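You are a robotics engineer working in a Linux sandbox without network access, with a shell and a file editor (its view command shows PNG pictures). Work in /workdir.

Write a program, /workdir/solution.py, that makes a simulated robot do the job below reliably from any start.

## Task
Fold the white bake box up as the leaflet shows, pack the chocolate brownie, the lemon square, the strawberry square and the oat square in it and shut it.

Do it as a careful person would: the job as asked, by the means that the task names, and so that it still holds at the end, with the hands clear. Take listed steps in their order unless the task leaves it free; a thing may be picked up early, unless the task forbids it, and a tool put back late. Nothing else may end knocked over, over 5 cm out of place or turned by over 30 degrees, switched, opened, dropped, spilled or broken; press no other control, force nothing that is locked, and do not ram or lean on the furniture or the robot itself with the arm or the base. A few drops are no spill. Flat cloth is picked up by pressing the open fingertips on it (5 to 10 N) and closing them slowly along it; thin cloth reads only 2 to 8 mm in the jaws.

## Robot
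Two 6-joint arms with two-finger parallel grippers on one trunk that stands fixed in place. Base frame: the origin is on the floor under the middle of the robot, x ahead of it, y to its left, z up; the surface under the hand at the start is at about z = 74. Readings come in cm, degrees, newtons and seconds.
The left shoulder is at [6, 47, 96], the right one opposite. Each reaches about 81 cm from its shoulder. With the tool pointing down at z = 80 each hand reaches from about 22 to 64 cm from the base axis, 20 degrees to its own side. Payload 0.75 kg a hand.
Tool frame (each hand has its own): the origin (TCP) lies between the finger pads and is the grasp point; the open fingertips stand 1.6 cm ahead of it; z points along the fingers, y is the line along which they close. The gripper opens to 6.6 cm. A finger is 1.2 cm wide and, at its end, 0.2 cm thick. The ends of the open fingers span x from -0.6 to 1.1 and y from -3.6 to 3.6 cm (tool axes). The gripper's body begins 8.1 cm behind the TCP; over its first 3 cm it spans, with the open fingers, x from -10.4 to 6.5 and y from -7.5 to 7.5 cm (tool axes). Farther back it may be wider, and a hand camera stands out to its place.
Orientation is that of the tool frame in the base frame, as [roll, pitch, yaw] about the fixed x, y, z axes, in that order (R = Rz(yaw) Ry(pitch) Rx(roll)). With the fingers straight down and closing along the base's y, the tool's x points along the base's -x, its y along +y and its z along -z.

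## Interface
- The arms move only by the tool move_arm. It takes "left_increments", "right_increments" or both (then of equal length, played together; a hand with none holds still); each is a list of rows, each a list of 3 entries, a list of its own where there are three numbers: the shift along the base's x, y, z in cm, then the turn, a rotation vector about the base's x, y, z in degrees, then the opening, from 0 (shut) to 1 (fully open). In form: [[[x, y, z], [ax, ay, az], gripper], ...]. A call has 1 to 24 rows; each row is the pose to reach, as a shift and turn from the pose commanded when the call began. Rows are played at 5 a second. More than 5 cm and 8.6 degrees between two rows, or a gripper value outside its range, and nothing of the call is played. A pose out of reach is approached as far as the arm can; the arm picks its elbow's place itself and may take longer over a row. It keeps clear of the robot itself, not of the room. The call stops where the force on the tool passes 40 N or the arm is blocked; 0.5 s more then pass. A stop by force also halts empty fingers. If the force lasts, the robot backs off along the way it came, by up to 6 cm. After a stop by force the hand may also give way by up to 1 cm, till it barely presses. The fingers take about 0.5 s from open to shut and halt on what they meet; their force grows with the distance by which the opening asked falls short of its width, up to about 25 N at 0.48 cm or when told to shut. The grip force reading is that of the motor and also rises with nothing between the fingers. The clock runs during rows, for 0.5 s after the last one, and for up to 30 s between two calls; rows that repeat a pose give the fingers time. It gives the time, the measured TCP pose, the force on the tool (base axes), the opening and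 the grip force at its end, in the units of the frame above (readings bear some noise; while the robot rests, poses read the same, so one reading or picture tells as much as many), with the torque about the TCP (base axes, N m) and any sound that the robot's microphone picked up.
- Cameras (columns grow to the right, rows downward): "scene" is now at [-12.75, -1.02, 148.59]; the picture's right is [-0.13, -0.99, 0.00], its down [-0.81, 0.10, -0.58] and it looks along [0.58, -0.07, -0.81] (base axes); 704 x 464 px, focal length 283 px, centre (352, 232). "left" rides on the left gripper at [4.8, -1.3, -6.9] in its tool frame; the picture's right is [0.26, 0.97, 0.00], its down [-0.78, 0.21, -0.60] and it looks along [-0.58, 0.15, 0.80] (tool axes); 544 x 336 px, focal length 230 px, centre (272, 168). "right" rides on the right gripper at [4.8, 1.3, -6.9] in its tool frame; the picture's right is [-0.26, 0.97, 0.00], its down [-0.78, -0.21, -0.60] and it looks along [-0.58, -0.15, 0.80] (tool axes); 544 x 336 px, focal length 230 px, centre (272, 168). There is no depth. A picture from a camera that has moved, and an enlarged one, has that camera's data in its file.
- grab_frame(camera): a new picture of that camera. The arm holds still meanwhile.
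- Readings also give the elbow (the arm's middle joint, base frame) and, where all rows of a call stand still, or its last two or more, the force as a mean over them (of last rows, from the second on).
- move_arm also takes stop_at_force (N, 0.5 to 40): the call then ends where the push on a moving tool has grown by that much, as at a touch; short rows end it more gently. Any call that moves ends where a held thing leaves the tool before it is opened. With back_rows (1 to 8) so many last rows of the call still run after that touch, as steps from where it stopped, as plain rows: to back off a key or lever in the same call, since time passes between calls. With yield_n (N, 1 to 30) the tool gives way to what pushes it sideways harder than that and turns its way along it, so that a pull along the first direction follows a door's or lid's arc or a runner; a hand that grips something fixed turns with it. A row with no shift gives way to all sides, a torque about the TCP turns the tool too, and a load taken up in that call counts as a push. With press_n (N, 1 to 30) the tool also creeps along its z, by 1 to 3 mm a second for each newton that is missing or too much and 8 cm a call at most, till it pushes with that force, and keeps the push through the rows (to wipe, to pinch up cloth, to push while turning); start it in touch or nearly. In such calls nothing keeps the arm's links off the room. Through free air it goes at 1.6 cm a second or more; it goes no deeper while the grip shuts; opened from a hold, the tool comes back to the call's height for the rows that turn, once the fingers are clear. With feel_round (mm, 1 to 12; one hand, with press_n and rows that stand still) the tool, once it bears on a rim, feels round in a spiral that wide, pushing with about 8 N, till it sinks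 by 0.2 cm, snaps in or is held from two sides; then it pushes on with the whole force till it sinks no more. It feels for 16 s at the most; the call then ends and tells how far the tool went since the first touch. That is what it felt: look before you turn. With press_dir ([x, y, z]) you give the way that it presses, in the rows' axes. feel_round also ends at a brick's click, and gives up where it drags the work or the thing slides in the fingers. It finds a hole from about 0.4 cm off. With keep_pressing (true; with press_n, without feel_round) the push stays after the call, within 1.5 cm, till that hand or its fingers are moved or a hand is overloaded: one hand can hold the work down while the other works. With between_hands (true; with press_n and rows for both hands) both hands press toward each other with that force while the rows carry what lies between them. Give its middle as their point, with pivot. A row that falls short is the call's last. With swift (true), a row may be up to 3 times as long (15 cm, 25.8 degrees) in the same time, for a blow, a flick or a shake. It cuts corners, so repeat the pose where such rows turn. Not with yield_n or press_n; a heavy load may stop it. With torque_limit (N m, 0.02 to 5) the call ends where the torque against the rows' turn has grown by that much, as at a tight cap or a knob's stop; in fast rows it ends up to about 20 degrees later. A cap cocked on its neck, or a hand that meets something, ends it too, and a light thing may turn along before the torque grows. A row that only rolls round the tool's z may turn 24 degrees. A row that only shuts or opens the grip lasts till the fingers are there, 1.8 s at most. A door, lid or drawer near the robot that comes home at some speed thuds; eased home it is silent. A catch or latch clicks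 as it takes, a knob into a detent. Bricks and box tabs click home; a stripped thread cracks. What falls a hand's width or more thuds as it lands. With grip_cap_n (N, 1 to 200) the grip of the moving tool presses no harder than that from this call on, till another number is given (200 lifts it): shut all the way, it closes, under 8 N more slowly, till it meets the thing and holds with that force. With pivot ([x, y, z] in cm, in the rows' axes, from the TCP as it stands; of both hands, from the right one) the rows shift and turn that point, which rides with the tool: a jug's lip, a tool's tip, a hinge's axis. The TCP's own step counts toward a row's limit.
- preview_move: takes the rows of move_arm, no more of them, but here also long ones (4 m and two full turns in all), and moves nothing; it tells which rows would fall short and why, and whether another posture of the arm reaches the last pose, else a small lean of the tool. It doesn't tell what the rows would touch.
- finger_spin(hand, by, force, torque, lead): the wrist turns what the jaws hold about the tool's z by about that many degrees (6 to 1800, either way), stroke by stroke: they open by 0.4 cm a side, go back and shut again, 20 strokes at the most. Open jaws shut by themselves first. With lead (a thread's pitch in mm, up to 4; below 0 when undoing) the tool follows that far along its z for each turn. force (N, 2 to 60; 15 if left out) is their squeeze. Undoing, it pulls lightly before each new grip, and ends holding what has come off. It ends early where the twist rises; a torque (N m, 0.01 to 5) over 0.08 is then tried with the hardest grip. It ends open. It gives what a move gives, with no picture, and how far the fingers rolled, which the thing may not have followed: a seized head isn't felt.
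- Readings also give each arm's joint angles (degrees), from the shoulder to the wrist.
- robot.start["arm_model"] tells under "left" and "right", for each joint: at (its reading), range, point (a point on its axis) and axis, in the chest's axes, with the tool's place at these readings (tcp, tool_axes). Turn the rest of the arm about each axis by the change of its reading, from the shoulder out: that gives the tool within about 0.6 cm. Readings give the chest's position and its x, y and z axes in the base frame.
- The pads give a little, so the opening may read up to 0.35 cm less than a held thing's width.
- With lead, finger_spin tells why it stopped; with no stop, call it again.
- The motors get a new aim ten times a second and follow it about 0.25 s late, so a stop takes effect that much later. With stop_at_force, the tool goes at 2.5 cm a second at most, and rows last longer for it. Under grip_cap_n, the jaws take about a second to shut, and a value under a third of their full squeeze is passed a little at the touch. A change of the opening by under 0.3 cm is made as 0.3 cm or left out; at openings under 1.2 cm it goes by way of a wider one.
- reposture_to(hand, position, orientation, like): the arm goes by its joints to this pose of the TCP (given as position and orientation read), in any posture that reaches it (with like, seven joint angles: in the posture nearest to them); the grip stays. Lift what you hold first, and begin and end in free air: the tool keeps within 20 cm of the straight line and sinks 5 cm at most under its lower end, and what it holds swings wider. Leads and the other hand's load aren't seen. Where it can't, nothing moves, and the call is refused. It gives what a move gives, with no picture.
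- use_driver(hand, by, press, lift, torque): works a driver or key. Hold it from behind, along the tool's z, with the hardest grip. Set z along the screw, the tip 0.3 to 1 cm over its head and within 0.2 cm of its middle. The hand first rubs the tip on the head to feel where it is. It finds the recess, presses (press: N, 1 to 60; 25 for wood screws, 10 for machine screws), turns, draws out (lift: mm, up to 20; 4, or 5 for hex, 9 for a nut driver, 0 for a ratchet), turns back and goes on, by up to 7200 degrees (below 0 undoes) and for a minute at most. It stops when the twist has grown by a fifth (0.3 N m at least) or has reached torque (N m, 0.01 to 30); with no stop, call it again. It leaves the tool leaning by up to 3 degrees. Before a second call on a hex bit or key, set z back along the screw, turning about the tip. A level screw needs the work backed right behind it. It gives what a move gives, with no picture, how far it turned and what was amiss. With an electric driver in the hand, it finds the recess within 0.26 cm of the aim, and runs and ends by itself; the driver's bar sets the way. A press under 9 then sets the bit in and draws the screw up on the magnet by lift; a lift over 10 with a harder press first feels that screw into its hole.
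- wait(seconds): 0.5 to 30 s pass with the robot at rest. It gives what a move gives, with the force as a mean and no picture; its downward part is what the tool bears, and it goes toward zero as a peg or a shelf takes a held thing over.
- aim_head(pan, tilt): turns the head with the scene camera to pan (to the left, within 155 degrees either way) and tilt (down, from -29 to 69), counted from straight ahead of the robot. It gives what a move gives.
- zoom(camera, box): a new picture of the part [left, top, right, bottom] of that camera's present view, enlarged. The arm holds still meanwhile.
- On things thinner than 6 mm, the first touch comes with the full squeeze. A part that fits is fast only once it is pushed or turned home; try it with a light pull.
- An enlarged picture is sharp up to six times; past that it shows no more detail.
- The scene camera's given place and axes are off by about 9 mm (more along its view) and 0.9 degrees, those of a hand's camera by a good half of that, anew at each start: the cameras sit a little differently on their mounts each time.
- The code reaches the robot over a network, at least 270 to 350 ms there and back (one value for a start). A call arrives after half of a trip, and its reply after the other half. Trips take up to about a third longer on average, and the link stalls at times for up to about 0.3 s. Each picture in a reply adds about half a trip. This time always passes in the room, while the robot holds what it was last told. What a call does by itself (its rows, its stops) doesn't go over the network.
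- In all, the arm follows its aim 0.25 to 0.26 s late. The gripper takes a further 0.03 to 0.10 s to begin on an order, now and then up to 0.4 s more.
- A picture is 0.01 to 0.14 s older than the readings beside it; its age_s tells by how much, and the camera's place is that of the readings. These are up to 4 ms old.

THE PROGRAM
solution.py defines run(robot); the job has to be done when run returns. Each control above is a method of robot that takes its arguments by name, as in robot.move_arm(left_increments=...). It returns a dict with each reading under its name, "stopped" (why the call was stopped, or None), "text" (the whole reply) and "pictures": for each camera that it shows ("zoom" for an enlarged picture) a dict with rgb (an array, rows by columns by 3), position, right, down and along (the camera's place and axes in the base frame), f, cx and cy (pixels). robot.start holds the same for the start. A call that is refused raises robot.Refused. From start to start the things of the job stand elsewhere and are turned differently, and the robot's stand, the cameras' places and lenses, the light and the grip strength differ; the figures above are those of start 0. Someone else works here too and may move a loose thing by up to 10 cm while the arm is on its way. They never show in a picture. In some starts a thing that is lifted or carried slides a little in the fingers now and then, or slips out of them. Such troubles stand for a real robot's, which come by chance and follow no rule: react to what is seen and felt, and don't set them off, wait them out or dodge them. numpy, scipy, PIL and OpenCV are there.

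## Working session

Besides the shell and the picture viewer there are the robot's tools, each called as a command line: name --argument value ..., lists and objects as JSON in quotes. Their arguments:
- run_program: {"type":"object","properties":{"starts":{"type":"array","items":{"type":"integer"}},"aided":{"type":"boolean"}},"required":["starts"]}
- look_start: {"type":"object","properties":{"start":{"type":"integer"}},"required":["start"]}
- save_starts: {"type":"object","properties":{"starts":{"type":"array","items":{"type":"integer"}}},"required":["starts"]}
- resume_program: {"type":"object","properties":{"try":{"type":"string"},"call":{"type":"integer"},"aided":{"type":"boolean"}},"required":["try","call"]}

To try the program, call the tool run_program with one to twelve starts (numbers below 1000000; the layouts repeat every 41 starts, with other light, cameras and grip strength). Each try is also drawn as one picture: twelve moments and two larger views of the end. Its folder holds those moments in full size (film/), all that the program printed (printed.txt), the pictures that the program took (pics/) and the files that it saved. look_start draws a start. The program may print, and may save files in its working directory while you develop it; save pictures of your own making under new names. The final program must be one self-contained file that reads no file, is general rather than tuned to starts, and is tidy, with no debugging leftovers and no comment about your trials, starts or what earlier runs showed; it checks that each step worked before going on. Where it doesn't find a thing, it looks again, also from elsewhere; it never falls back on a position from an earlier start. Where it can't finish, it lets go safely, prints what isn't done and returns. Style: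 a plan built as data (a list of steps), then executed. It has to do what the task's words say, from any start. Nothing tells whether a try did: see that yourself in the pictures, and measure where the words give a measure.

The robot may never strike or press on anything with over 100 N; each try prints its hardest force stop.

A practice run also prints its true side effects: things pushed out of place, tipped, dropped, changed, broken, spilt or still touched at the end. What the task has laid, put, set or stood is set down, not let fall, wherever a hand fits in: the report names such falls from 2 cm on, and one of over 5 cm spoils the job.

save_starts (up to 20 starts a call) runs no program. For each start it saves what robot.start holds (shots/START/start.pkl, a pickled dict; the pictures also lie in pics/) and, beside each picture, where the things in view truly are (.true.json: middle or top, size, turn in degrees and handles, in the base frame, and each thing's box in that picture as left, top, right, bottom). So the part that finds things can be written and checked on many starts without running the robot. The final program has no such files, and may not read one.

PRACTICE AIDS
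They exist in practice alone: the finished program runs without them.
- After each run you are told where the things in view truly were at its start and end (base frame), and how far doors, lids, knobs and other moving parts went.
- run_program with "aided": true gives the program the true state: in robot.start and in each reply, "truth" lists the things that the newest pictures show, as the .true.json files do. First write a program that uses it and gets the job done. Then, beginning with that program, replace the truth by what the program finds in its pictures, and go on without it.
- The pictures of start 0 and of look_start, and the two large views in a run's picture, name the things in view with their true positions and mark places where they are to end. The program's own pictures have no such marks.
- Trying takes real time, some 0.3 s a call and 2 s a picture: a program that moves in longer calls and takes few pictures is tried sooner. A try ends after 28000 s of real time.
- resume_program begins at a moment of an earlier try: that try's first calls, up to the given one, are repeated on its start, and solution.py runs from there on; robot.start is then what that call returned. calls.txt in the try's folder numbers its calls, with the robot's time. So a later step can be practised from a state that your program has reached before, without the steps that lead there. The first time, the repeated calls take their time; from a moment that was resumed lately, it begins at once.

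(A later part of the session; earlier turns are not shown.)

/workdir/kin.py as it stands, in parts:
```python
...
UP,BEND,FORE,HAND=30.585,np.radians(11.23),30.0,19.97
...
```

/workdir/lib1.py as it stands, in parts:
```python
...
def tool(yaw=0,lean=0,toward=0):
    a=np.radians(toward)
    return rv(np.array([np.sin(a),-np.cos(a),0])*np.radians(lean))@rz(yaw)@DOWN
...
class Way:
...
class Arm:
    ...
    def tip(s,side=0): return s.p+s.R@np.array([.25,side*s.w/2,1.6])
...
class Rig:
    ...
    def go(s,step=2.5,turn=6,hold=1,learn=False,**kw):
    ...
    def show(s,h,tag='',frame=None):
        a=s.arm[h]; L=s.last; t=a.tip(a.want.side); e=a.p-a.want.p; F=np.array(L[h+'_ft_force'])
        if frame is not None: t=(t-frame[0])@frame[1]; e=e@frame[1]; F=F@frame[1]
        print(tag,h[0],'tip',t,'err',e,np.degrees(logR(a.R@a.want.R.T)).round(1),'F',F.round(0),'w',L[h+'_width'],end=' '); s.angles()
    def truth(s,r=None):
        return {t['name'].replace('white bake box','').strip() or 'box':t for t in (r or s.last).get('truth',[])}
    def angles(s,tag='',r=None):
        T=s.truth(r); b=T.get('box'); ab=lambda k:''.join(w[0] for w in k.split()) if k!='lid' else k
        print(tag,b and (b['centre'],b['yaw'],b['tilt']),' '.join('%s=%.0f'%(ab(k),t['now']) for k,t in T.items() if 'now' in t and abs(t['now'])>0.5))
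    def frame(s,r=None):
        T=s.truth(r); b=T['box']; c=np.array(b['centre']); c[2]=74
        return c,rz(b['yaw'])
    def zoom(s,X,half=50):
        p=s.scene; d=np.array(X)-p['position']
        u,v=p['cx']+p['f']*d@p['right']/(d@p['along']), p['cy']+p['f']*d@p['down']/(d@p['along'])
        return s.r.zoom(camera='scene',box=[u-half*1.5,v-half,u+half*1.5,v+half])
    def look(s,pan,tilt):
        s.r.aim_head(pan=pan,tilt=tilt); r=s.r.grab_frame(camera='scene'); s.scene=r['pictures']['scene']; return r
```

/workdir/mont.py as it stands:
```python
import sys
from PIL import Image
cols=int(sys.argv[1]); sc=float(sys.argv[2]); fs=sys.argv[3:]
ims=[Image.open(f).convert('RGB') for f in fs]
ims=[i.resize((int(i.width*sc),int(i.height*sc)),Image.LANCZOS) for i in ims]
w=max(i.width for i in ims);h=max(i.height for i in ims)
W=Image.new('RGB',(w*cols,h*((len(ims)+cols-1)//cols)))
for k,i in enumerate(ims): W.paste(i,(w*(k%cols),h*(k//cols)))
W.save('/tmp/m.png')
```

View /tmp/m.png

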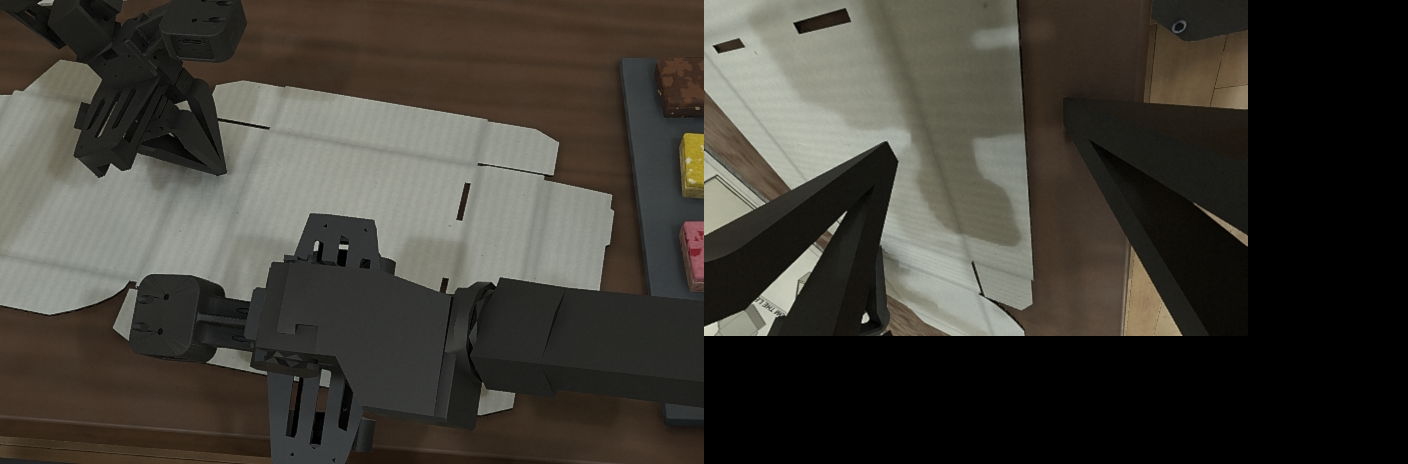

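```bash
cd /workdir; cat >> lib1.py <<'E'
import builtins
_log=open('log.txt','w')
def print(*a,**k): builtins.print(*a,**k,file=_log,flush=True)
E
cat > last.sh <<'E'
#!/bin/bash
d=$(ls -dt /workdir/runs/* | head -1); echo $d; cat $d/log.txt; tail -5 $d/printed.txt
E
cat > exp.py <<'E'
def run(robot):
    G=Rig(robot); r=G.look(5,50)
    fr=c,RB=G.frame(r); Y=G.truth(r)['box']['yaw']
    B=lambda x,y,z: c+RB@[x,y,z]
    RL=tool(Y-90,35,Y-90)
    RR=tool(Y+90,20,Y)
    side=1 if (RR[:,1]@RB[:,0])<0 else -1
    W=lambda x,z,fx=0,fz=0: Way(B(x,-4,z),RR,1,F=RB@[fx,0,fz],side=side)
    G.go(left=[Way(B(2,8,8),RL)],right=[W(-14,8)],learn=True)
    G.go(left=[Way(B(2,8,2),RL)],right=[W(-14,2)],learn=True)
    G.go(left=[Way(B(2,8,.5),RL,F=(0,0,-8))],right=[W(-14,0.1,0,-1)],step=.5); G.show('left','',fr); G.show('right','',fr)
    robot.grab_frame(camera='scene')
    G.go(right=[W(-13,0.1,2,-1),W(-13,.1,4,-1)],step=.3,hold=3); G.show('right','',fr)
    for a in (5,10,15,20,30,40):
        cs,sn=np.cos(np.radians(a)),np.sin(np.radians(a))
        G.go(right=[W(-8.15-4.9*cs,4.9*sn,3*cs,0)],step=.3); G.show('right',a,fr)
    G.zoom(c); robot.grab_frame(camera='right'); robot.grab_frame(camera='scene')
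    for x,z in [(-11,2.5),(-10,2.5),(-9,2.5),(-8.3,2.5),(-10,2.5),(-12,2.5),(-8.3,2.5),(-7.5,2.5),(-6.5,2.5),(-8.5,2.5),(-10,2.5),(-12,2.5),(-6.5,2.5),(-5.5,2.5),(-5,2),(-6.5,2.5),(-8.5,2.5),(-10,2.5),(-12,2.5)]:
        G.go(right=[W(x,z)],step=.4); G.show('right',(x,z),fr)
    G.zoom(c)
    for t in (2,10,30): G.last=robot.wait(seconds=t); G.angles(t)
E
cat kin.py lib1.py exp.py > solution.py
```

```text
(no output)
```

run_program --starts '[15]' --aided true

```text
start 15: the program ran to its end; ended at 110 s after 41 calls; force stops 0; side effects: bake box back is still touched; picture: runs/008_start15/film.png
truly, at the start (base frame, cm): white bake box middle [41.9, 8.1, 74.1], turned -8.0 degrees; chocolate brownie middle [56.8, -18.1, 76.2], turned 96.0 degrees; white bake box inside top [41.9, 8.3, 74.3], turned -8.0 degrees; lemon square middle [48.7, -19.3, 76.2], turned 89.0 degrees; strawberry square middle [40.5, -18.9, 76.2], turned 95.0 degrees; oat square middle [32.3, -20.2, 76.2], turned 91.0 degrees; slate board middle [44.6, -19.1, 74.6], turned 93.0 degrees; white bake box left side middle [31.4, 9.5, 74.1], turned to 0.0 degrees (shut 90.0, open 0.0); white bake box inner wall middle [39.6, -8.4, 74.1], turned to 0.0 degrees (shut 90.0, open 0.0); white bake box left back ear middle [32.9, 20.5, 74.1], turned to 0.0 degrees (shut 90.0, open 0.0); white bake box left front ear middle [29.8, -1.6, 74.1], turned to -0.0 degrees (shut 90.0, open 0.0); white bake box back wall middle [43.4, 19.1, 74.1], turned to -0.0 degrees (shut 90.0, open 0.0); white bake box front wall middle [40.4, -2.9, 74.1], turned to -0.0 degrees (shut 90.0, open 0.0); white bake box wall top middle [40.0, -5.7, 74.1], turned to -0.0 degrees (shut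 90.0, open 0.0); white bake box right side middle [52.4, 6.7, 74.1], turned to 0.0 degrees (shut 90.0, open 0.0); white bake box right front ear middle [50.9, -4.5, 74.1], turned to -0.0 degrees (shut 90.0, open 0.0)
truly, at the end (base frame, cm): white bake box middle [43.4, 7.9, 74.1], turned -2.0 degrees; chocolate brownie middle [56.8, -18.1, 76.2], turned 96.0 degrees; white bake box inside top [43.4, 8.0, 74.3], turned -2.0 degrees; lemon square middle [48.7, -19.3, 76.2], turned 89.0 degrees; strawberry square middle [40.5, -18.9, 76.2], turned 95.0 degrees; oat square middle [32.3, -20.2, 76.2], turned 91.0 degrees; white bake box back wall middle [43.7, 19.0, 74.1], turned to 0.0 degrees (shut 90.0, open 0.0); white bake box left side middle [32.8, 8.2, 74.2], turned to 0.0 degrees (shut 90.0, open 0.0); white bake box right back ear middle [54.3, 18.6, 74.2], turned to 0.1 degrees (shut 90.0, open 0.0); white bake box left front ear middle [32.4, -3.0, 74.2], turned to 0.0 degrees (shut 90.0, open 0.0); white bake box right side middle [54.0, 7.5, 74.2], turned to 0.0 degrees (shut 90.0, open 0.0); white bake box lid middle [44.1, 29.6, 74.1], turned to 0.0 degrees (shut 90.0, open 0.0); white bake box left back ear middle [33.1, 19.3, 74.2], turned to 0.1 degrees (shut 90.0, open 0.0); white bake box right lid wing middle [53.7, 29.6, 74.2], turned to 0.0 degrees (shut 90.0, open 0.0); white bake box front wall middle [43.0, -3.3, 74.2], turned to 0.0 degrees (shut 90.0, open 0.0); white bake box left lid wing middle [34.5, 30.2, 74.2], turned to 0.0 degrees (shut 90.0, open 0.0)
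truly, parts that move: white bake box left side turns from 90 (shut) to 0 (open) degrees: 0 at the start, 0 to 0 on the way, 0 at the end; white bake box inner wall turns from 90 (shut) to 0 (open) degrees: 0 at the start, 0 to 0 on the way, 0 at the end; white bake box left back ear turns from 90 (shut) to 0 (open) degrees: 0 at the start, 0 to 0.1 on the way, 0.1 at the end; white bake box left front ear turns from 90 (shut) to 0 (open) degrees: -0 at the start, -0 to -0 on the way, 0 at the end; white bake box back wall turns from 90 (shut) to 0 (open) degrees: -0 at the start, -0 to -0 on the way, 0 at the end; white bake box front wall turns from 90 (shut) to 0 (open) degrees: -0 at the start, -0 to -0 on the way, 0 at the end; white bake box wall top turns from 90 (shut) to 0 (open) degrees: -0 at the start, -0 to -0 on the way, 0 at the end; white bake box right side turns from 90 (shut) to 0 (open) degrees: 0 at the start, 0 to 0 on the way, 0 at the end
```

```bash
cd /workdir; ./last.sh
```

```text
/workdir/runs/008_start15
 l tip [2.08 8.42 0.66] err [0.07 0.38 0.18] [ 1.1 -1.1 -1.5] F [-5.  3. 19.] w 0.0  ([41.9, 8.1, 74.1], -8.0, 0) 
 r tip [-14.21  -3.77   0.21] err [-0.21  0.21  0.11] [0.5 0.1 0.2] F [-1. -7.  1.] w 6.6  ([41.9, 8.1, 74.1], -8.0, 0) 
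 r tip [-8.8  -4.89  0.46] err [ 4.04 -0.92  0.51] [-1.1 -3.3 -1.4] F [-1. -1.  1.] w 6.6  ([43.3, 7.9, 74.1], -2.0, 0) 
5 r tip [-9.87 -4.8   0.66] err [ 3.02 -0.78  0.36] [-1.4 -2.9 -0.7] F [ 2.  9. -2.] w 6.6  ([43.3, 7.9, 74.1], -2.0, 0) 
10 r tip [-9.73 -4.48  1.45] err [ 3.1  -0.49  0.74] [-0.7 -3.  -0.6] F [-0. -1. -2.] w 6.6  ([43.3, 7.9, 74.1], -2.0, 0) 
15 r tip [-9.68 -4.41  1.92] err [ 3.05 -0.43  0.79] [-0.6 -3.2 -0.6] F [-0.  0. -2.] w 6.6  ([43.3, 7.9, 74.1], -2.0, 0) 
20 r tip [-9.66 -4.45  2.2 ] err [ 2.96 -0.48  0.65] [-0.6 -2.9 -0.8] F [ 0. -0. -3.] w 6.6  ([43.3, 7.9, 74.1], -2.0, 0) 
30 r tip [-9.44 -4.36  3.18] err [ 2.82 -0.41  0.85] [-0.2 -2.8 -0.8] F [-1.  1. -3.] w 6.6  ([43.3, 7.9, 74.1], -2.0, 0) 
40 r tip [-9.26 -4.45  3.72] err [ 2.53 -0.49  0.68] [-0.3 -2.5 -0.8] F [-0.  0. -2.] w 6.6  ([43.3, 7.9, 74.1], -2.0, 0) 
(-11, 2.5) r tip [-10.69  -3.62   2.77] err [0.3  0.36 0.28] [ 0.6 -0.3  0.3] F [-2. -8.  1.] w 6.6  ([43.3, 7.9, 74.1], -2.0, 0) 
(-10, 2.5) r tip [-10.03  -3.8    2.72] err [-0.04  0.2   0.24] [ 0.2 -0.3  0.3] F [-3. -9.  1.] w 6.6  ([43.3, 7.9, 74.1], -2.0, 0) 
(-9, 2.5) r tip [-8.95 -3.78  2.7 ] err [0.03 0.23 0.22] [ 0.2 -0.3  0.4] F [ -2. -10.   0.] w 6.6  ([43.3, 7.9, 74.1], -2.0, 0) 
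(-8.3, 2.5) r tip [-8.16 -3.79  2.69] err [0.12 0.21 0.21] [ 0.2 -0.3  0.3] F [-2. -7.  1.] w 6.6  ([43.3, 7.9, 74.1], -2.0, 0) 
(-10, 2.5) r tip [-9.88 -3.96  2.44] err [ 0.11  0.03 -0.05] [ 0.4 -0.2  0.2] F [ 3. 11. -2.] w 6.6  ([43.4, 7.9, 74.1], -2.0, 0) 
(-12, 2.5) r tip [-11.96  -3.94   2.6 ] err [0.04 0.05 0.11] [ 0.2 -0.1  0.2] F [ 2.  9. -2.] w 6.6  ([43.4, 7.9, 74.1], -2.0, 0) 
(-8.3, 2.5) r tip [-8.26 -3.94  2.7 ] err [0.03 0.06 0.21] [ 0.2 -0.1  0.1] F [-1. -4.  1.] w 6.6  ([43.4, 7.9, 74.1], -2.0, 0) 
(-7.5, 2.5) r tip [-7.41 -3.87  2.76] err [0.08 0.13 0.27] [ 0.3 -0.1  0.2] F [ -3. -10.   0.] w 6.6  ([43.4, 7.9, 74.1], -2.0, 0) 
(-6.5, 2.5) r tip [-6.49 -3.89  2.75] err [0.01 0.11 0.25] [ 0.2 -0.   0.2] F [-4. -9.  1.] w 6.6  ([43.4, 7.9, 74.1], -2.0, 0) 
(-8.5, 2.5) r tip [-8.41 -3.93  2.42] err [ 0.08  0.06 -0.07] [ 0.3 -0.1 -0. ] F [ 2. 11. -2.] w 6.6  ([43.4, 7.9, 74.1], -2.0, 0) 
(-10, 2.5) r tip [-9.93 -3.97  2.51] err [0.06 0.02 0.02] [ 0.3 -0.1 -0. ] F [ 2.  9. -2.] w 6.6  ([43.4, 7.9, 74.1], -2.0, 0) 
(-12, 2.5) r tip [-12.    -3.95   2.49] err [-0.01  0.04 -0.  ] [ 0.3 -0.2 -0. ] F [ 2. 10. -1.] w 6.6  ([43.4, 7.9, 74.1], -2.0, 0) 
(-6.5, 2.5) r tip [-6.51 -3.81  2.74] err [-0.02  0.18  0.25] [ 0.3 -0.1  0.1] F [-3. -8. -0.] w 6.6  ([43.4, 7.9, 74.1], -2.0, 0) 
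(-5.5, 2.5) r tip [-5.39 -3.79  2.77] err [0.1  0.2  0.28] [ 0.4 -0.2  0.1] F [ -4. -10.   1.] w 6.6  ([43.4, 7.9, 74.1], -2.0, 0) 
(-5, 2) r tip [-4.94 -3.59  2.34] err [0.04 0.39 0.36] [ 0.8 -0.4  0.5] F [-3. -7.  2.] w 6.6  ([43.4, 7.9, 74.1], -2.0, 0) 
(-6.5, 2.5) r tip [-6.51 -3.94  2.43] err [-0.02  0.06 -0.06] [-0.  -0.1  0. ] F [ 3. 11. -2.] w 6.6  ([43.4, 7.9, 74.1], -2.0, 0) 
(-8.5, 2.5) r tip [-8.47 -3.89  2.49] err [ 0.02  0.11 -0.  ] [ 0.2 -0.2  0.2] F [ 3. 11. -2.] w 6.6  ([43.4, 7.9, 74.1], -2.0, 0) 
(-10, 2.5) r tip [-9.97 -3.95  2.55] err [0.03 0.05 0.05] [ 0.2 -0.   0.3] F [ 2. 10. -1.] w 6.6  ([43.4, 7.9, 74.1], -2.0, 0) 
(-12, 2.5) r tip [-11.91  -3.94   2.47] err [ 0.09  0.07 -0.02] [ 0.2 -0.1  0.4] F [ 2.  8. -2.] w 6.6  ([43.4, 7.9, 74.1], -2.0, 0) 
2 ([43.4, 7.9, 74.1], -2.0, 0) 
10 ([43.4, 7.9, 74.1], -2.0, 0) 
30 ([43.4, 7.9, 74.1], -2.0, 0) 
```

```bash
cd /workdir; cat >> lib1.py <<'E'
def touch(G,h,mk,z0=1.2,f=3):
    """mk(z,fz)->Way ; lower until the tip stops; returns height of contact"""
    G.go(**{h:[mk(z0+.6,0)]},learn=True); G.go(**{h:[mk(z0,0)]},step=.3,learn=True)
    z=z0
    for i in range(10):
        z-=.3; w=mk(z,0); G.go(**{h:[w]},step=.3)
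        a=G.arm[h]; e=a.tip(w.side)[2]-w.tip[2]
        if e>.33: break
    z+=e; G.go(**{h:[mk(z,-f)]}); return z
E
cat > exp.py <<'E'
def run(robot):
    G=Rig(robot); r=G.look(5,50)
    fr=c,RB=G.frame(r); Y=G.truth(r)['box']['yaw']
    B=lambda x,y,z: c+RB@[x,y,z]
    RL=tool(Y-90,25,Y-90)
    RR=tool(Y+90,20,Y)
    side=1 if (RR[:,1]@RB[:,0])<0 else -1
    W=lambda x,z,fx=0,fz=0: Way(B(x,-2,z),RR,1,F=RB@[fx,0,fz],side=side)
    G.go(left=[Way(B(6,-1,8),RL,1)],right=[W(-14,8)],learn=True)
    zl=touch(G,'left',lambda z,f:Way(B(6,-1,z),RL,1,F=(0,0,f)),f=10); G.show('left',zl,fr)
    z0=touch(G,'right',lambda z,f:W(-14,z,0,f),f=2); G.show('right',z0,fr)
    robot.grab_frame(camera='scene')
    for f in (1,2,3,4):
        G.go(right=[W(-13,z0,f,-2)],step=.3,hold=3); G.show('right',f,fr)
    G.zoom(c); robot.grab_frame(camera='right'); robot.grab_frame(camera='scene')
    for a in (0,3,6,10,15,20,30,40):
        cs,sn=np.cos(np.radians(a)),np.sin(np.radians(a))
        G.go(right=[W(-8.15-4.9*cs,z0+4.9*sn,2.5*cs,0)],step=.3); G.show('right',a,fr)
    G.zoom(c); robot.grab_frame(camera='right'); robot.grab_frame(camera='scene')
    if G.truth()['left side']['now']<5: return
    for x,z in [(-11,2.5),(-10,2.5),(-8.3,2.5),(-10,2.5),(-12,2.5),(-7.5,2.5),(-6.5,2.5),(-8.5,2.5),(-12,2.5),(-5.5,2.5),(-5,2),(-8.5,2.5),(-12,2.5)]:
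        G.go(right=[W(x,z)],step=.4); G.show('right',(x,z),fr)
    G.zoom(c)
    for t in (2,10,30): G.last=robot.wait(seconds=t); G.angles(t)
E
cat kin.py lib1.py exp.py > solution.py
```

```text
(no output)
```

run_program --starts '[15]' --aided true

```text
start 15: the program ran to its end; ended at 50 s after 37 calls; force stops 0; side effects: bake box is still touched; bake box right side is still touched; picture: runs/009_start15/film.png
truly, at the start (base frame, cm): white bake box middle [41.9, 8.1, 74.1], turned -8.0 degrees; chocolate brownie middle [56.8, -18.1, 76.2], turned 96.0 degrees; white bake box inside top [41.9, 8.3, 74.3], turned -8.0 degrees; lemon square middle [48.7, -19.3, 76.2], turned 89.0 degrees; strawberry square middle [40.5, -18.9, 76.2], turned 95.0 degrees; oat square middle [32.3, -20.2, 76.2], turned 91.0 degrees; slate board middle [44.6, -19.1, 74.6], turned 93.0 degrees; white bake box left side middle [31.4, 9.5, 74.1], turned to 0.0 degrees (shut 90.0, open 0.0); white bake box inner wall middle [39.6, -8.4, 74.1], turned to 0.0 degrees (shut 90.0, open 0.0); white bake box left back ear middle [32.9, 20.5, 74.1], turned to 0.0 degrees (shut 90.0, open 0.0); white bake box left front ear middle [29.8, -1.6, 74.1], turned to -0.0 degrees (shut 90.0, open 0.0); white bake box back wall middle [43.4, 19.1, 74.1], turned to -0.0 degrees (shut 90.0, open 0.0); white bake box front wall middle [40.4, -2.9, 74.1], turned to -0.0 degrees (shut 90.0, open 0.0); white bake box wall top middle [40.0, -5.7, 74.1], turned to -0.0 degrees (shut 90.0, open 0.0); white bake box right side middle [52.4, 6.7, 74.1], turned to 0.0 degrees (shut 90.0, open 0.0); white bake box right front ear middle [50.9, -4.5, 74.1], turned to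 -0.0 degrees (shut 90.0, open 0.0)
truly, at the end (base frame, cm): white bake box middle [41.6, 9.1, 74.1], turned -8.0 degrees; chocolate brownie middle [56.8, -18.1, 76.2], turned 96.0 degrees; white bake box inside top [41.6, 9.3, 74.3], turned -8.0 degrees; lemon square middle [48.7, -19.3, 76.2], turned 89.0 degrees; strawberry square middle [40.5, -18.9, 76.2], turned 95.0 degrees; oat square middle [32.3, -20.2, 76.2], turned 91.0 degrees; white bake box right side middle [52.1, 7.7, 74.1], turned to -0.0 degrees (shut 90.0, open 0.0); white bake box left side middle [31.1, 10.6, 74.1], turned to -0.0 degrees (shut 90.0, open 0.0); white bake box left front ear middle [29.5, -0.5, 74.2], turned to 0.0 degrees (shut 90.0, open 0.0); white bake box right front ear middle [50.5, -3.5, 74.2], turned to 0.0 degrees (shut 90.0, open 0.0); white bake box right back ear middle [53.6, 18.6, 74.2], turned to 0.0 degrees (shut 90.0, open 0.0); white bake box front wall middle [40.0, -1.9, 74.2], turned to 0.0 degrees (shut 90.0, open 0.0); white bake box back wall middle [43.1, 20.1, 74.1], turned to -0.0 degrees (shut 90.0, open 0.0); white bake box wall top middle [39.7, -4.7, 74.2], turned to -0.0 degrees (shut 90.0, open 0.0); white bake box left back ear middle [32.6, 21.6, 74.2], turned to 0.0 degrees (shut 90.0, open 0.0); white bake box inner wall middle [39.3, -7.4, 74.2], turned to -0.0 degrees (shut 90.0, open 0.0)
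truly, parts that move: white bake box left side turns from 90 (shut) to 0 (open) degrees: 0 at the start, 0 to 0 on the way, -0 at the end; white bake box inner wall turns from 90 (shut) to 0 (open) degrees: 0 at the start, 0 to 0 on the way, -0 at the end; white bake box left back ear turns from 90 (shut) to 0 (open) degrees: 0 at the start, 0 to 0 on the way, 0 at the end; white bake box left front ear turns from 90 (shut) to 0 (open) degrees: -0 at the start, -0 to -0 on the way, 0 at the end; white bake box back wall turns from 90 (shut) to 0 (open) degrees: -0 at the start, -0 to -0 on the way, -0 at the end; white bake box front wall turns from 90 (shut) to 0 (open) degrees: -0 at the start, -0 to -0 on the way, 0 at the end; white bake box wall top turns from 90 (shut) to 0 (open) degrees: -0 at the start, -0 to -0 on the way, -0 at the end; white bake box right side turns from 90 (shut) to 0 (open) degrees: 0 at the start, 0 to 0 on the way, -0 at the end
```

```bash
cd /workdir; ./last.sh
```

```text
/workdir/runs/009_start15
0.6967364098762117 l tip [ 6.   -0.23  0.63] err [-0.01  0.71 -0.05] [ 2.1 -1.3 -1.4] F [ 6. -4.  4.] w 6.6  ([41.7, 8.8, 74.1], -8.0, 0) 
0.40569400300151404 r tip [-14.35  -2.17   0.17] err [-0.32 -0.16 -0.26] [-0.2  0.5  0.1] F [ 3. 11. -2.] w 6.6  ([41.6, 9.0, 74.1], -8.0, 0) 
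1 r tip [-12.06  -2.23   0.49] err [ 0.92 -0.25  0.1 ] [-0.1 -0.5 -0.3] F [-1. -5.  1.] w 6.6  ([41.6, 9.0, 74.1], -8.0, 0) 
2 r tip [-10.83  -2.58   0.52] err [ 2.1  -0.6   0.18] [-0.6 -1.5 -0.9] F [-1. -9.  0.] w 6.6  ([41.6, 9.0, 74.1], -8.0, 0) 
3 r tip [-9.77 -2.87  0.62] err [ 3.12 -0.9   0.31] [-1.  -2.3 -1.4] F [-2. -9.  1.] w 6.6  ([41.6, 9.0, 74.1], -8.0, 0) 
4 r tip [-8.51 -3.1   0.81] err [ 4.32 -1.14  0.56] [-1.4 -3.6 -2. ] F [-1. -3.  1.] w 6.6  ([41.6, 9.1, 74.1], -8.0, 0) 
0 r tip [-10.17  -2.62   0.59] err [ 2.75 -0.63  0.3 ] [-0.9 -2.7 -0.9] F [ 1.  9. -3.] w 6.6  ([41.6, 9.1, 74.1], -8.0, 0) 
3 r tip [-10.31  -2.77   0.99] err [ 2.62 -0.78  0.44] [-1.  -2.4 -0.9] F [ 3. 10. -3.] w 6.6  ([41.6, 9.1, 74.1], -8.0, 0) 
6 r tip [-10.13  -2.51   1.7 ] err [ 2.78 -0.55  0.9 ] [-0.5 -2.7 -1.2] F [-1. -3. -2.] w 6.6  ([41.6, 9.1, 74.1], -8.0, 0) 
10 r tip [-10.05  -2.41   2.13] err [ 2.81 -0.47  0.99] [-0.3 -2.7 -1.4] F [ 1. -1. -2.] w 6.6  ([41.6, 9.1, 74.1], -8.0, 0) 
15 r tip [-10.06  -2.5    2.3 ] err [ 2.71 -0.55  0.74] [-0.6 -2.6 -1.4] F [-1. -2. -2.] w 6.6  ([41.6, 9.1, 74.1], -8.0, 0) 
20 r tip [-9.98 -2.5   2.62] err [ 2.66 -0.54  0.65] [-0.7 -2.5 -1.4] F [-0. -1. -3.] w 6.6  ([41.6, 9.1, 74.1], -8.0, 0) 
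30 r tip [-9.78 -2.35  3.59] err [ 2.5  -0.4   0.84] [-0.3 -2.5 -1.2] F [ 0.  6. -3.] w 6.6  ([41.6, 9.1, 74.1], -8.0, 0) 
40 r tip [-9.63 -2.35  4.25] err [ 2.17 -0.41  0.79] [-0.1 -2.3 -1.2] F [ 1.  5. -1.] w 6.6  ([41.6, 9.1, 74.1], -8.0, 0) 
```

```bash
cd /workdir; cat > exp.py <<'E'
def run(robot):
    G=Rig(robot); r=G.look(5,50)
    fr=c,RB=G.frame(r); Y=G.truth(r)['box']['yaw']
    B=lambda x,y,z: c+RB@[x,y,z]
    RL=tool(Y-90,25,Y-90)
    RR=tool(Y+90,20,Y)
    side=1 if (RR[:,1]@RB[:,0])<0 else -1
    W=lambda x,z,fx=0,fz=0: Way(B(x,-2,z),RR,1,F=RB@[fx,0,fz],side=side)
    G.go(left=[Way(B(4,-1,8),RL,1)],right=[W(-14,8)],learn=True)
    G.go(left=[Way(B(4,-1,2),RL,1)],right=[W(-14,2)],learn=True)
    G.go(left=[Way(B(4,-1,.4),RL,1,F=(0,0,-10))],right=[W(-14,0,0,-5)],step=.5); G.show('left','',fr); G.show('right','',fr)
    z0=(G.arm['right'].tip(side)-c)[2]
    robot.grab_frame(camera='scene')
    for x in (-13,-12,-11,-10):
        G.go(right=[W(x,z0,0,-5)],step=.3,hold=3); G.show('right',x,fr)
    G.zoom(c); robot.grab_frame(camera='right'); robot.grab_frame(camera='scene')
    for a in (0,3,6,10,15,20,30,40):
        cs,sn=np.cos(np.radians(a)),np.sin(np.radians(a))
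        G.go(right=[W(-8.15-4.9*cs+3*(1-a/60),z0+4.9*sn)],step=.3); G.show('right',a,fr)
    G.zoom(c); robot.grab_frame(camera='right'); robot.grab_frame(camera='scene')
    if G.truth()['left side']['now']<5: return
    for x,z in [(-11,2.5),(-10,2.5),(-8.3,2.5),(-10,2.5),(-12,2.5),(-7.5,2.5),(-6.5,2.5),(-8.5,2.5),(-12,2.5),(-5.5,2.5),(-5,2),(-8.5,2.5),(-12,2.5)]:
        G.go(right=[W(x,z)],step=.4); G.show('right',(x,z),fr)
    G.zoom(c)
    for t in (2,10,30): G.last=robot.wait(seconds=t); G.angles(t)
E
cat kin.py lib1.py exp.py > solution.py
```

```text
(no output)
```

run_program --starts '[15]' --aided true

```text
start 15: the program ran to its end; ended at 38 s after 26 calls; force stops 0; side effects: bake box is still touched; picture: runs/010_start15/film.png
truly, at the start (base frame, cm): white bake box middle [41.9, 8.1, 74.1], turned -8.0 degrees; chocolate brownie middle [56.8, -18.1, 76.2], turned 96.0 degrees; white bake box inside top [41.9, 8.3, 74.3], turned -8.0 degrees; lemon square middle [48.7, -19.3, 76.2], turned 89.0 degrees; strawberry square middle [40.5, -18.9, 76.2], turned 95.0 degrees; oat square middle [32.3, -20.2, 76.2], turned 91.0 degrees; slate board middle [44.6, -19.1, 74.6], turned 93.0 degrees; white bake box left side middle [31.4, 9.5, 74.1], turned to 0.0 degrees (shut 90.0, open 0.0); white bake box inner wall middle [39.6, -8.4, 74.1], turned to 0.0 degrees (shut 90.0, open 0.0); white bake box left back ear middle [32.9, 20.5, 74.1], turned to 0.0 degrees (shut 90.0, open 0.0); white bake box left front ear middle [29.8, -1.6, 74.1], turned to -0.0 degrees (shut 90.0, open 0.0); white bake box back wall middle [43.4, 19.1, 74.1], turned to -0.0 degrees (shut 90.0, open 0.0); white bake box front wall middle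 [40.4, -2.9, 74.1], turned to -0.0 degrees (shut 90.0, open 0.0); white bake box wall top middle [40.0, -5.7, 74.1], turned to -0.0 degrees (shut 90.0, open 0.0); white bake box right side middle [52.4, 6.7, 74.1], turned to 0.0 degrees (shut 90.0, open 0.0); white bake box right front ear middle [50.9, -4.5, 74.1], turned to -0.0 degrees (shut 90.0, open 0.0)
truly, at the end (base frame, cm): white bake box middle [42.8, 8.0, 74.1], turned -7.0 degrees; chocolate brownie middle [56.8, -18.1, 76.2], turned 96.0 degrees; white bake box inside top [42.8, 8.2, 74.3], turned -7.0 degrees; lemon square middle [48.7, -19.3, 76.2], turned 89.0 degrees; strawberry square middle [40.5, -18.9, 76.2], turned 95.0 degrees; white bake box left side middle [32.3, 9.4, 74.2], turned to 0.8 degrees (shut 90.0, open 0.0); white bake box right side middle [53.3, 6.7, 74.2], turned to 0.0 degrees (shut 90.0, open 0.0); white bake box back wall middle [44.2, 19.1, 74.1], turned to 0.0 degrees (shut 90.0, open 0.0); white bake box left front ear middle [30.8, -1.8, 74.2], turned to 0.0 degrees (shut 90.0, open 0.0); white bake box front wall middle [41.4, -3.0, 74.2], turned to 0.0 degrees (shut 90.0, open 0.0); white bake box right back ear middle [54.7, 17.7, 74.2], turned to 0.0 degrees (shut 90.0, open 0.0); white bake box right front ear middle [51.9, -4.5, 74.2], turned to 0.0 degrees (shut 90.0, open 0.0); white bake box left back ear middle [33.7, 20.4, 74.2], turned to 0.0 degrees (shut 90.0, open 0.0); white bake box wall top middle [41.0, -5.8, 74.2], turned to -0.0 degrees (shut 90.0, open 0.0); white bake box inner wall middle [40.7, -8.5, 74.2], turned to -0.0 degrees (shut 90.0, open 0.0); white bake box lid middle [45.5, 29.6, 74.1], turned to -0.0 degrees (shut 90.0, open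 0.0)
truly, parts that move: white bake box left side turns from 90 (shut) to 0 (open) degrees: 0 at the start, 0 to 2.4 on the way, 0.8 at the end; white bake box inner wall turns from 90 (shut) to 0 (open) degrees: 0 at the start, 0 to 0 on the way, -0 at the end; white bake box left back ear turns from 90 (shut) to 0 (open) degrees: 0 at the start, 0 to 0 on the way, 0 at the end; white bake box left front ear turns from 90 (shut) to 0 (open) degrees: -0 at the start, -0 to -0 on the way, 0 at the end; white bake box back wall turns from 90 (shut) to 0 (open) degrees: -0 at the start, -0 to -0 on the way, 0 at the end; white bake box front wall turns from 90 (shut) to 0 (open) degrees: -0 at the start, -0 to -0 on the way, 0 at the end; white bake box wall top turns from 90 (shut) to 0 (open) degrees: -0 at the start, -0 to -0 on the way, -0 at the end; white bake box right side turns from 90 (shut) to 0 (open) degrees: 0 at the start, 0 to 0 on the way, 0 at the end
```

```bash
cd /workdir; ./last.sh
```

```text
/workdir/runs/010_start15
 l tip [ 4.1  -0.36  0.58] err [0.08 0.59 0.19] [ 1.6 -1.2 -1.5] F [-7.  5. 20.] w 6.6  ([41.9, 8.1, 74.1], -8.0, 0) 
 r tip [-14.33  -1.95   0.17] err [-0.32  0.08  0.13] [-0.1  0.7  0.3] F [ -2. -14.   8.] w 6.56  ([41.9, 8.1, 74.1], -8.0, 0) 
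-13 r tip [-14.18  -1.87   0.18] err [-1.13  0.16 -0.05] [-0.   1.3  0.6] F [ -5. -10.   6.] w 6.6  ([42.0, 8.0, 74.1], -8.0, 0) 
-12 r tip [-13.4   -1.77   0.16] err [-1.34  0.25 -0.07] [0.2 1.4 0.6] F [ -5. -10.   7.] w 6.6  ([42.0, 8.0, 74.1], -8.0, 0) 
-11 r tip [-13.12  -1.63   0.18] err [-2.04  0.42 -0.07] [0.1 1.8 0.9] F [-10. -11.   6.] w 6.6  ([42.1, 8.0, 74.1], -8.0, 0) 
-10 r tip [-12.77  -1.47   0.17] err [-2.68  0.6  -0.1 ] [0.3 2.2 1.4] F [-11. -12.   8.] w 6.6  ([42.4, 8.1, 74.1], -8.0, 0) 
0 r tip [-12.51  -1.47   0.23] err [-2.39  0.56  0.  ] [0.6 1.4 1.1] F [-7.  1. -2.] w 6.6  ([42.7, 8.1, 74.1], -7.0, 0) 
3 r tip [-12.44  -1.75   0.28] err [-2.17  0.29 -0.22] [0.  1.6 0.7] F [-4.  7. -3.] w 6.6  ([42.7, 8.0, 74.1], -7.0, 0) 
6 r tip [-12.43  -1.88   0.36] err [-2.04  0.17 -0.39] [-0.2  1.6  0.6] F [-6.  3. -3.] w 6.6  ([42.8, 8.0, 74.1], -7.0, 0) 
10 r tip [-12.35  -1.86   0.54] err [-1.8   0.18 -0.55] [-0.2  1.5  0.5] F [-4. 11. -4.] w 6.6  ([42.8, 8.0, 74.1], -7.0, 0) ls=2
15 r tip [-10.98  -2.02   1.51] err [-0.32 -0.05  0.05] [ 0.2  0.5 -0.4] F [ 1. 10. -1.] w 6.6  ([42.8, 8.0, 74.1], -7.0, 0) ls=1
20 r tip [-11.01  -2.18   1.79] err [-0.23 -0.19 -0.07] [-0.   0.5 -0.4] F [ 2. 11. -1.] w 6.6  ([42.8, 8.0, 74.1], -7.0, 0) ls=1
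30 r tip [-11.08  -2.42   2.28] err [-0.17 -0.38 -0.36] [-0.6  0.6 -0. ] F [ 1.  2. -2.] w 6.6  ([42.8, 8.0, 74.1], -7.0, 0) ls=1
40 r tip [-10.97  -1.94   3.57] err [-0.07  0.06  0.25] [0.1 0.1 0.1] F [ 1. -1. -2.] w 6.6  ([42.8, 8.0, 74.1], -7.0, 0) ls=1
```

```bash
cd /workdir; cat > exp.py <<'E'
def run(robot):
    G=Rig(robot); r=G.look(5,50)
    fr=c,RB=G.frame(r); Y=G.truth(r)['box']['yaw']
    B=lambda x,y,z: c+RB@[x,y,z]
    T=lambda lean: tool(Y-90,lean,Y)
    out=1 if (T(0)[:,1]@RB[:,0])<0 else -1
    a=G.arm['left']; zs=[]
    for lean,side,x in((10,out,-13.7),(-8,-out,-7.1)):
        W=lambda z,f=0:Way(B(x,0,z),T(lean),1,F=(0,0,-f),side=side)
        G.go(left=[W(5)],learn=True); G.go(left=[W(2)],learn=True); G.go(left=[W(0,5)],step=.4); G.show('left',lean,fr)
        zs.append(a.tip(side)[2]-74); G.go(left=[W(2)])
    l0=-np.degrees(np.arcsin((zs[0]-zs[1])/6.6)); print(zs,l0)
    W=lambda z,f=0,g=1,l=0:Way(B(-10.4,0,z),T(l0+l),g,F=(0,0,-f))
    zm=np.mean(zs)
    G.go(left=[W(2)],learn=True); G.go(left=[W(zm,14)],step=.4); G.show('left','press',fr)
    robot.grab_frame(camera='left'); robot.grab_frame(camera='scene')
    for g in (.9,.85,.8,.75):
        G.go(left=[W(zm,14,g)],hold=3); G.show('left',g,fr); print(G.last['left_gripper_force'])
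    robot.grab_frame(camera='left'); robot.grab_frame(camera='scene')
    p=a.tip(-out); p[2]=74+zs[1]; g=.72
    for l in (2,4,6,9,12,16,20,25,30):
        G.go(left=[Way(p,T(l0-l),g,F=(0,0,-12),side=-out)],turn=1,hold=2); G.show('left',l,fr); print(G.last['left_gripper_force'])
    G.zoom(c); robot.grab_frame(camera='left'); robot.grab_frame(camera='scene')
    G.go(left=[Way(p,T(l0-l),1,F=(0,0,-12),side=-out)],hold=2); G.show('left','open',fr)
    G.go(left=[Way(p+[0,0,4],T(l0-l),1,side=-out)],hold=2); G.show('left','up',fr)
E
cat kin.py lib1.py exp.py > solution.py
```

```text
(no output)
```

run_program --starts '[15]' --aided true

```text
start 15: the program ran to its end; ended at 61 s after 36 calls; force stops 0; side effects: none; picture: runs/011_start15/film.png
truly, at the start (base frame, cm): white bake box middle [41.9, 8.1, 74.1], turned -8.0 degrees; chocolate brownie middle [56.8, -18.1, 76.2], turned 96.0 degrees; white bake box inside top [41.9, 8.3, 74.3], turned -8.0 degrees; lemon square middle [48.7, -19.3, 76.2], turned 89.0 degrees; strawberry square middle [40.5, -18.9, 76.2], turned 95.0 degrees; oat square middle [32.3, -20.2, 76.2], turned 91.0 degrees; slate board middle [44.6, -19.1, 74.6], turned 93.0 degrees; white bake box left side middle [31.4, 9.5, 74.1], turned to 0.0 degrees (shut 90.0, open 0.0); white bake box inner wall middle [39.6, -8.4, 74.1], turned to 0.0 degrees (shut 90.0, open 0.0); white bake box left back ear middle [32.9, 20.5, 74.1], turned to 0.0 degrees (shut 90.0, open 0.0); white bake box left front ear middle [29.8, -1.6, 74.1], turned to -0.0 degrees (shut 90.0, open 0.0); white bake box back wall middle [43.4, 19.1, 74.1], turned to -0.0 degrees (shut 90.0, open 0.0); white bake box front wall middle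 [40.4, -2.9, 74.1], turned to -0.0 degrees (shut 90.0, open 0.0); white bake box wall top middle [40.0, -5.7, 74.1], turned to -0.0 degrees (shut 90.0, open 0.0); white bake box right side middle [52.4, 6.7, 74.1], turned to 0.0 degrees (shut 90.0, open 0.0); white bake box right front ear middle [50.9, -4.5, 74.1], turned to -0.0 degrees (shut 90.0, open 0.0)
truly, at the end (base frame, cm): white bake box middle [42.4, 8.1, 74.2], turned -8.0 degrees; chocolate brownie middle [56.8, -18.1, 76.2], turned 96.0 degrees; white bake box inside top [42.4, 8.3, 74.3], turned -8.0 degrees; lemon square middle [48.7, -19.3, 76.2], turned 89.0 degrees; strawberry square middle [40.5, -18.9, 76.2], turned 95.0 degrees; oat square middle [32.3, -20.2, 76.2], turned 91.0 degrees; white bake box left side middle [32.0, 9.6, 74.6], turned to 11.4 degrees (shut 90.0, open 0.0); white bake box left front ear middle [30.3, -1.5, 74.6], turned to 0.0 degrees (shut 90.0, open 0.0); white bake box left back ear middle [33.6, 20.6, 74.6], turned to 0.0 degrees (shut 90.0, open 0.0); white bake box front wall middle [40.8, -2.9, 74.2], turned to 0.1 degrees (shut 90.0, open 0.0); white bake box back wall middle [44.0, 19.1, 74.1], turned to -0.0 degrees (shut 90.0, open 0.0); white bake box wall top middle [40.4, -5.7, 74.2], turned to -0.0 degrees (shut 90.0, open 0.0); white bake box inner wall middle [40.0, -8.4, 74.2], turned to -0.0 degrees (shut 90.0, open 0.0); white bake box right side middle [52.9, 6.6, 74.2], turned to 0.0 degrees (shut 90.0, open 0.0); white bake box left lid wing middle [36.1, 31.3, 74.2], turned to 0.0 degrees (shut 90.0, open 0.0); white bake box right front ear middle [51.3, -4.6, 74.2], turned to 0.0 degrees (shut 90.0, open 0.0)
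truly, parts that move: white bake box left side turns from 90 (shut) to 0 (open) degrees: 0 at the start, 0 to 30.4 on the way, 11.4 at the end; white bake box inner wall turns from 90 (shut) to 0 (open) degrees: 0 at the start, 0 to 0 on the way, -0 at the end; white bake box left back ear turns from 90 (shut) to 0 (open) degrees: 0 at the start, 0 to 0 on the way, 0 at the end; white bake box left front ear turns from 90 (shut) to 0 (open) degrees: -0 at the start, -0 to -0 on the way, 0 at the end; white bake box back wall turns from 90 (shut) to 0 (open) degrees: -0 at the start, -0 to -0 on the way, -0 at the end; white bake box front wall turns from 90 (shut) to 0 (open) degrees: -0 at the start, -0 to 0.1 on the way, 0.1 at the end; white bake box wall top turns from 90 (shut) to 0 (open) degrees: -0 at the start, -0 to -0 on the way, -0 at the end; white bake box right side turns from 90 (shut) to 0 (open) degrees: 0 at the start, 0 to 0 on the way, 0 at the end
```

```bash
cd /workdir; ./last.sh; P=$(ls -dt runs/* | head -1)/pics; python3 mont.py 3 1 $(ls $P/*left.png | tail -3)
```

```text
/workdir/runs/011_start15
10 l tip [-14.04   0.31   0.17] err [-0.32  0.27  0.14] [ 0.7  0.3 -0.2] F [-5.  5. 19.] w 6.6  ([41.9, 8.1, 74.1], -8.0, 0) 
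-8 l tip [-7.16  0.17  0.41] err [0.01 0.14 0.41] [0.  0.1 0.7] F [-3.  3. 22.] w 6.46  ([41.9, 8.1, 74.1], -8.0, 0) 
[np.float64(0.16528253491037503), np.float64(0.41085116849511394)] 2.1323173803799453
press l tip [-10.69   0.31   0.28] err [-0.28  0.3  -0.01] [0.5 0.3 0.9] F [-3.  5. 28.] w 6.53  ([41.9, 8.1, 74.1], -8.0, 0) 
0.9 l tip [-10.53   0.32   0.29] err [-0.12  0.31  0.  ] [0.3 0.1 0.7] F [-1.  3. 22.] w 5.95  ([41.8, 8.1, 74.1], -8.0, 0) 
0.7
0.85 l tip [-10.42   0.32   0.31] err [-0.02  0.31  0.02] [ 0.3 -0.1  0.6] F [ 2.  3. 17.] w 5.68  ([41.8, 8.1, 74.1], -8.0, 0) 
1.0
0.8 l tip [-10.39   0.33   0.3 ] err [0.01 0.32 0.01] [ 0.4 -0.2  0.5] F [ 2.  2. 20.] w 5.54  ([41.8, 8.1, 74.1], -8.0, 0) 
7.7
0.75 l tip [-10.44   0.31   0.31] err [-0.04  0.3   0.02] [ 0.4 -0.   0.4] F [-1.  2. 21.] w 5.41  ([41.8, 8.0, 74.1], -8.0, 0) 
12.6
2 l tip [-8.    0.3   0.39] err [-0.42 -0.05  0.  ] [0.1 0.5 0.3] F [-6.  5. 18.] w 5.1  ([41.8, 8.0, 74.1], -8.0, 0) ls=3
9.4
4 l tip [-7.99  0.3   0.39] err [-0.39 -0.04  0.  ] [0.  0.3 0.3] F [-4.  4. 16.] w 5.07  ([41.8, 8.0, 74.1], -8.0, 0) ls=5
9.0
6 l tip [-7.99  0.31  0.41] err [-0.38 -0.04  0.03] [0.4 0.6 0.3] F [-6.  6. 17.] w 5.07  ([41.8, 8.0, 74.1], -8.0, 0) ls=7
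8.8
9 l tip [-7.96  0.31  0.43] err [-0.37 -0.04  0.05] [0.4 0.3 0.2] F [-8.  4. 16.] w 5.07  ([41.9, 8.0, 74.1], -8.0, 0) ls=10
8.2
12 l tip [-7.93  0.3   0.41] err [-0.35 -0.05  0.03] [ 0.5 -0.1  0.1] F [-10.   6.  18.] w 5.07  ([41.9, 8.0, 74.1], -8.0, 0) ls=13
8.1
16 l tip [-7.94  0.3   0.43] err [-0.34 -0.05  0.05] [ 0.7 -0.1 -0.2] F [-11.   5.  19.] w 5.03  ([41.9, 8.0, 74.1], -8.0, 0) ls=17
7.2
20 l tip [-7.91  0.3   0.44] err [-0.31 -0.05  0.05] [ 0.7 -0.6 -0.4] F [-11.   6.  20.] w 5.0  ([41.9, 8.0, 74.1], -8.0, 0) ls=21
6.7
25 l tip [-7.81  0.28  0.45] err [-0.22 -0.06  0.06] [ 0.9 -0.8 -0.9] F [-12.   5.  20.] w 5.0  ([42.0, 7.9, 74.1], -8.0, 0) ls=26
5.7
30 l tip [-7.76  0.3   0.44] err [-0.17 -0.05  0.04] [ 0.8 -1.4 -1.1] F [-12.   3.  20.] w 4.96  ([42.0, 7.9, 74.1], -8.0, 0) ls=30
4.9
open l tip [-7.22  0.44  0.47] err [ 0.45  0.14 -0.04] [ 0.  -2.  -1.1] F [ 7. -7.  6.] w 6.53  ([42.5, 8.0, 74.1], -8.0, 0) ls=11
up l tip [-7.65  0.2   4.67] err [ 0.09 -0.13  0.24] [-0.  -0.3 -0.1] F [-1.  1. -2.] w 6.56  ([42.4, 8.1, 74.2], -8.0, 0) ls=11
```

View /tmp/m.png

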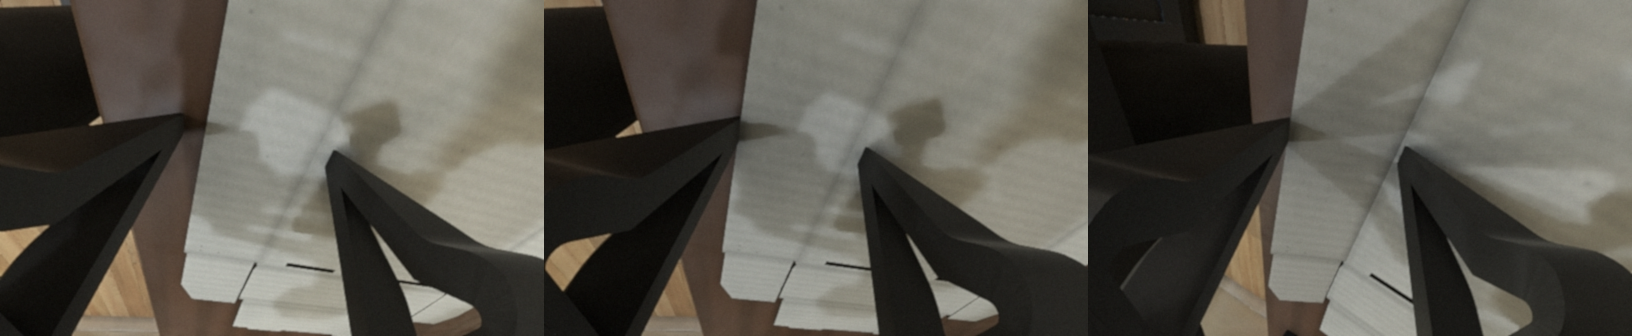

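```bash
cd /workdir
cat > exp.py <<'E'
def run(robot):
    G=Rig(robot); r=G.look(5,50)
    fr=c,RB=G.frame(r); Y=G.truth(r)['box']['yaw']
    B=lambda x,y,z: c+RB@[x,y,z]
    RL=tool(Y-90,25,Y-90)
    RR=tool(Y+90,40,Y)
    side=1 if (RR[:,1]@RB[:,0])<0 else -1
    W=lambda x,z,fx=0,fz=0: Way(B(x,-2,z),RR,1,F=RB@[fx,0,fz],side=side)
    G.go(left=[Way(B(4,-1,8),RL,1)],right=[W(-14,8)],learn=True)
    G.go(left=[Way(B(4,-1,2),RL,1)],right=[W(-14,2)],learn=True)
    G.go(left=[Way(B(4,-1,.5),RL,1,F=(0,0,-10))],right=[W(-14,0.2,0,-2)],step=.5); G.show('left','',fr); G.show('right','',fr)
    robot.grab_frame(camera='scene')
    for x,z in [(-12.5,.3),(-11.5,.4),(-11,1.5),(-10.5,2.5),(-9.5,2.5),(-12,2),(-8.3,2.5),(-7.5,2.5),(-11.5,2.5),(-6.5,2.5),(-10,2.5),(-5.5,2.5),(-10,2.5),(-4.5,2.5),(-9,2.5),(-4.5,1.5),(-9,2.5),(-4,.6),(-9,2.5)]:
        G.go(right=[W(x,z)],step=.4); G.show('right',(x,z),fr)
    G.zoom(c); robot.grab_frame(camera='scene')
    for t in (2,10,30): G.last=robot.wait(seconds=t); G.angles(t)
E
cat kin.py lib1.py exp.py > solution.py
```

```text
(no output)
```

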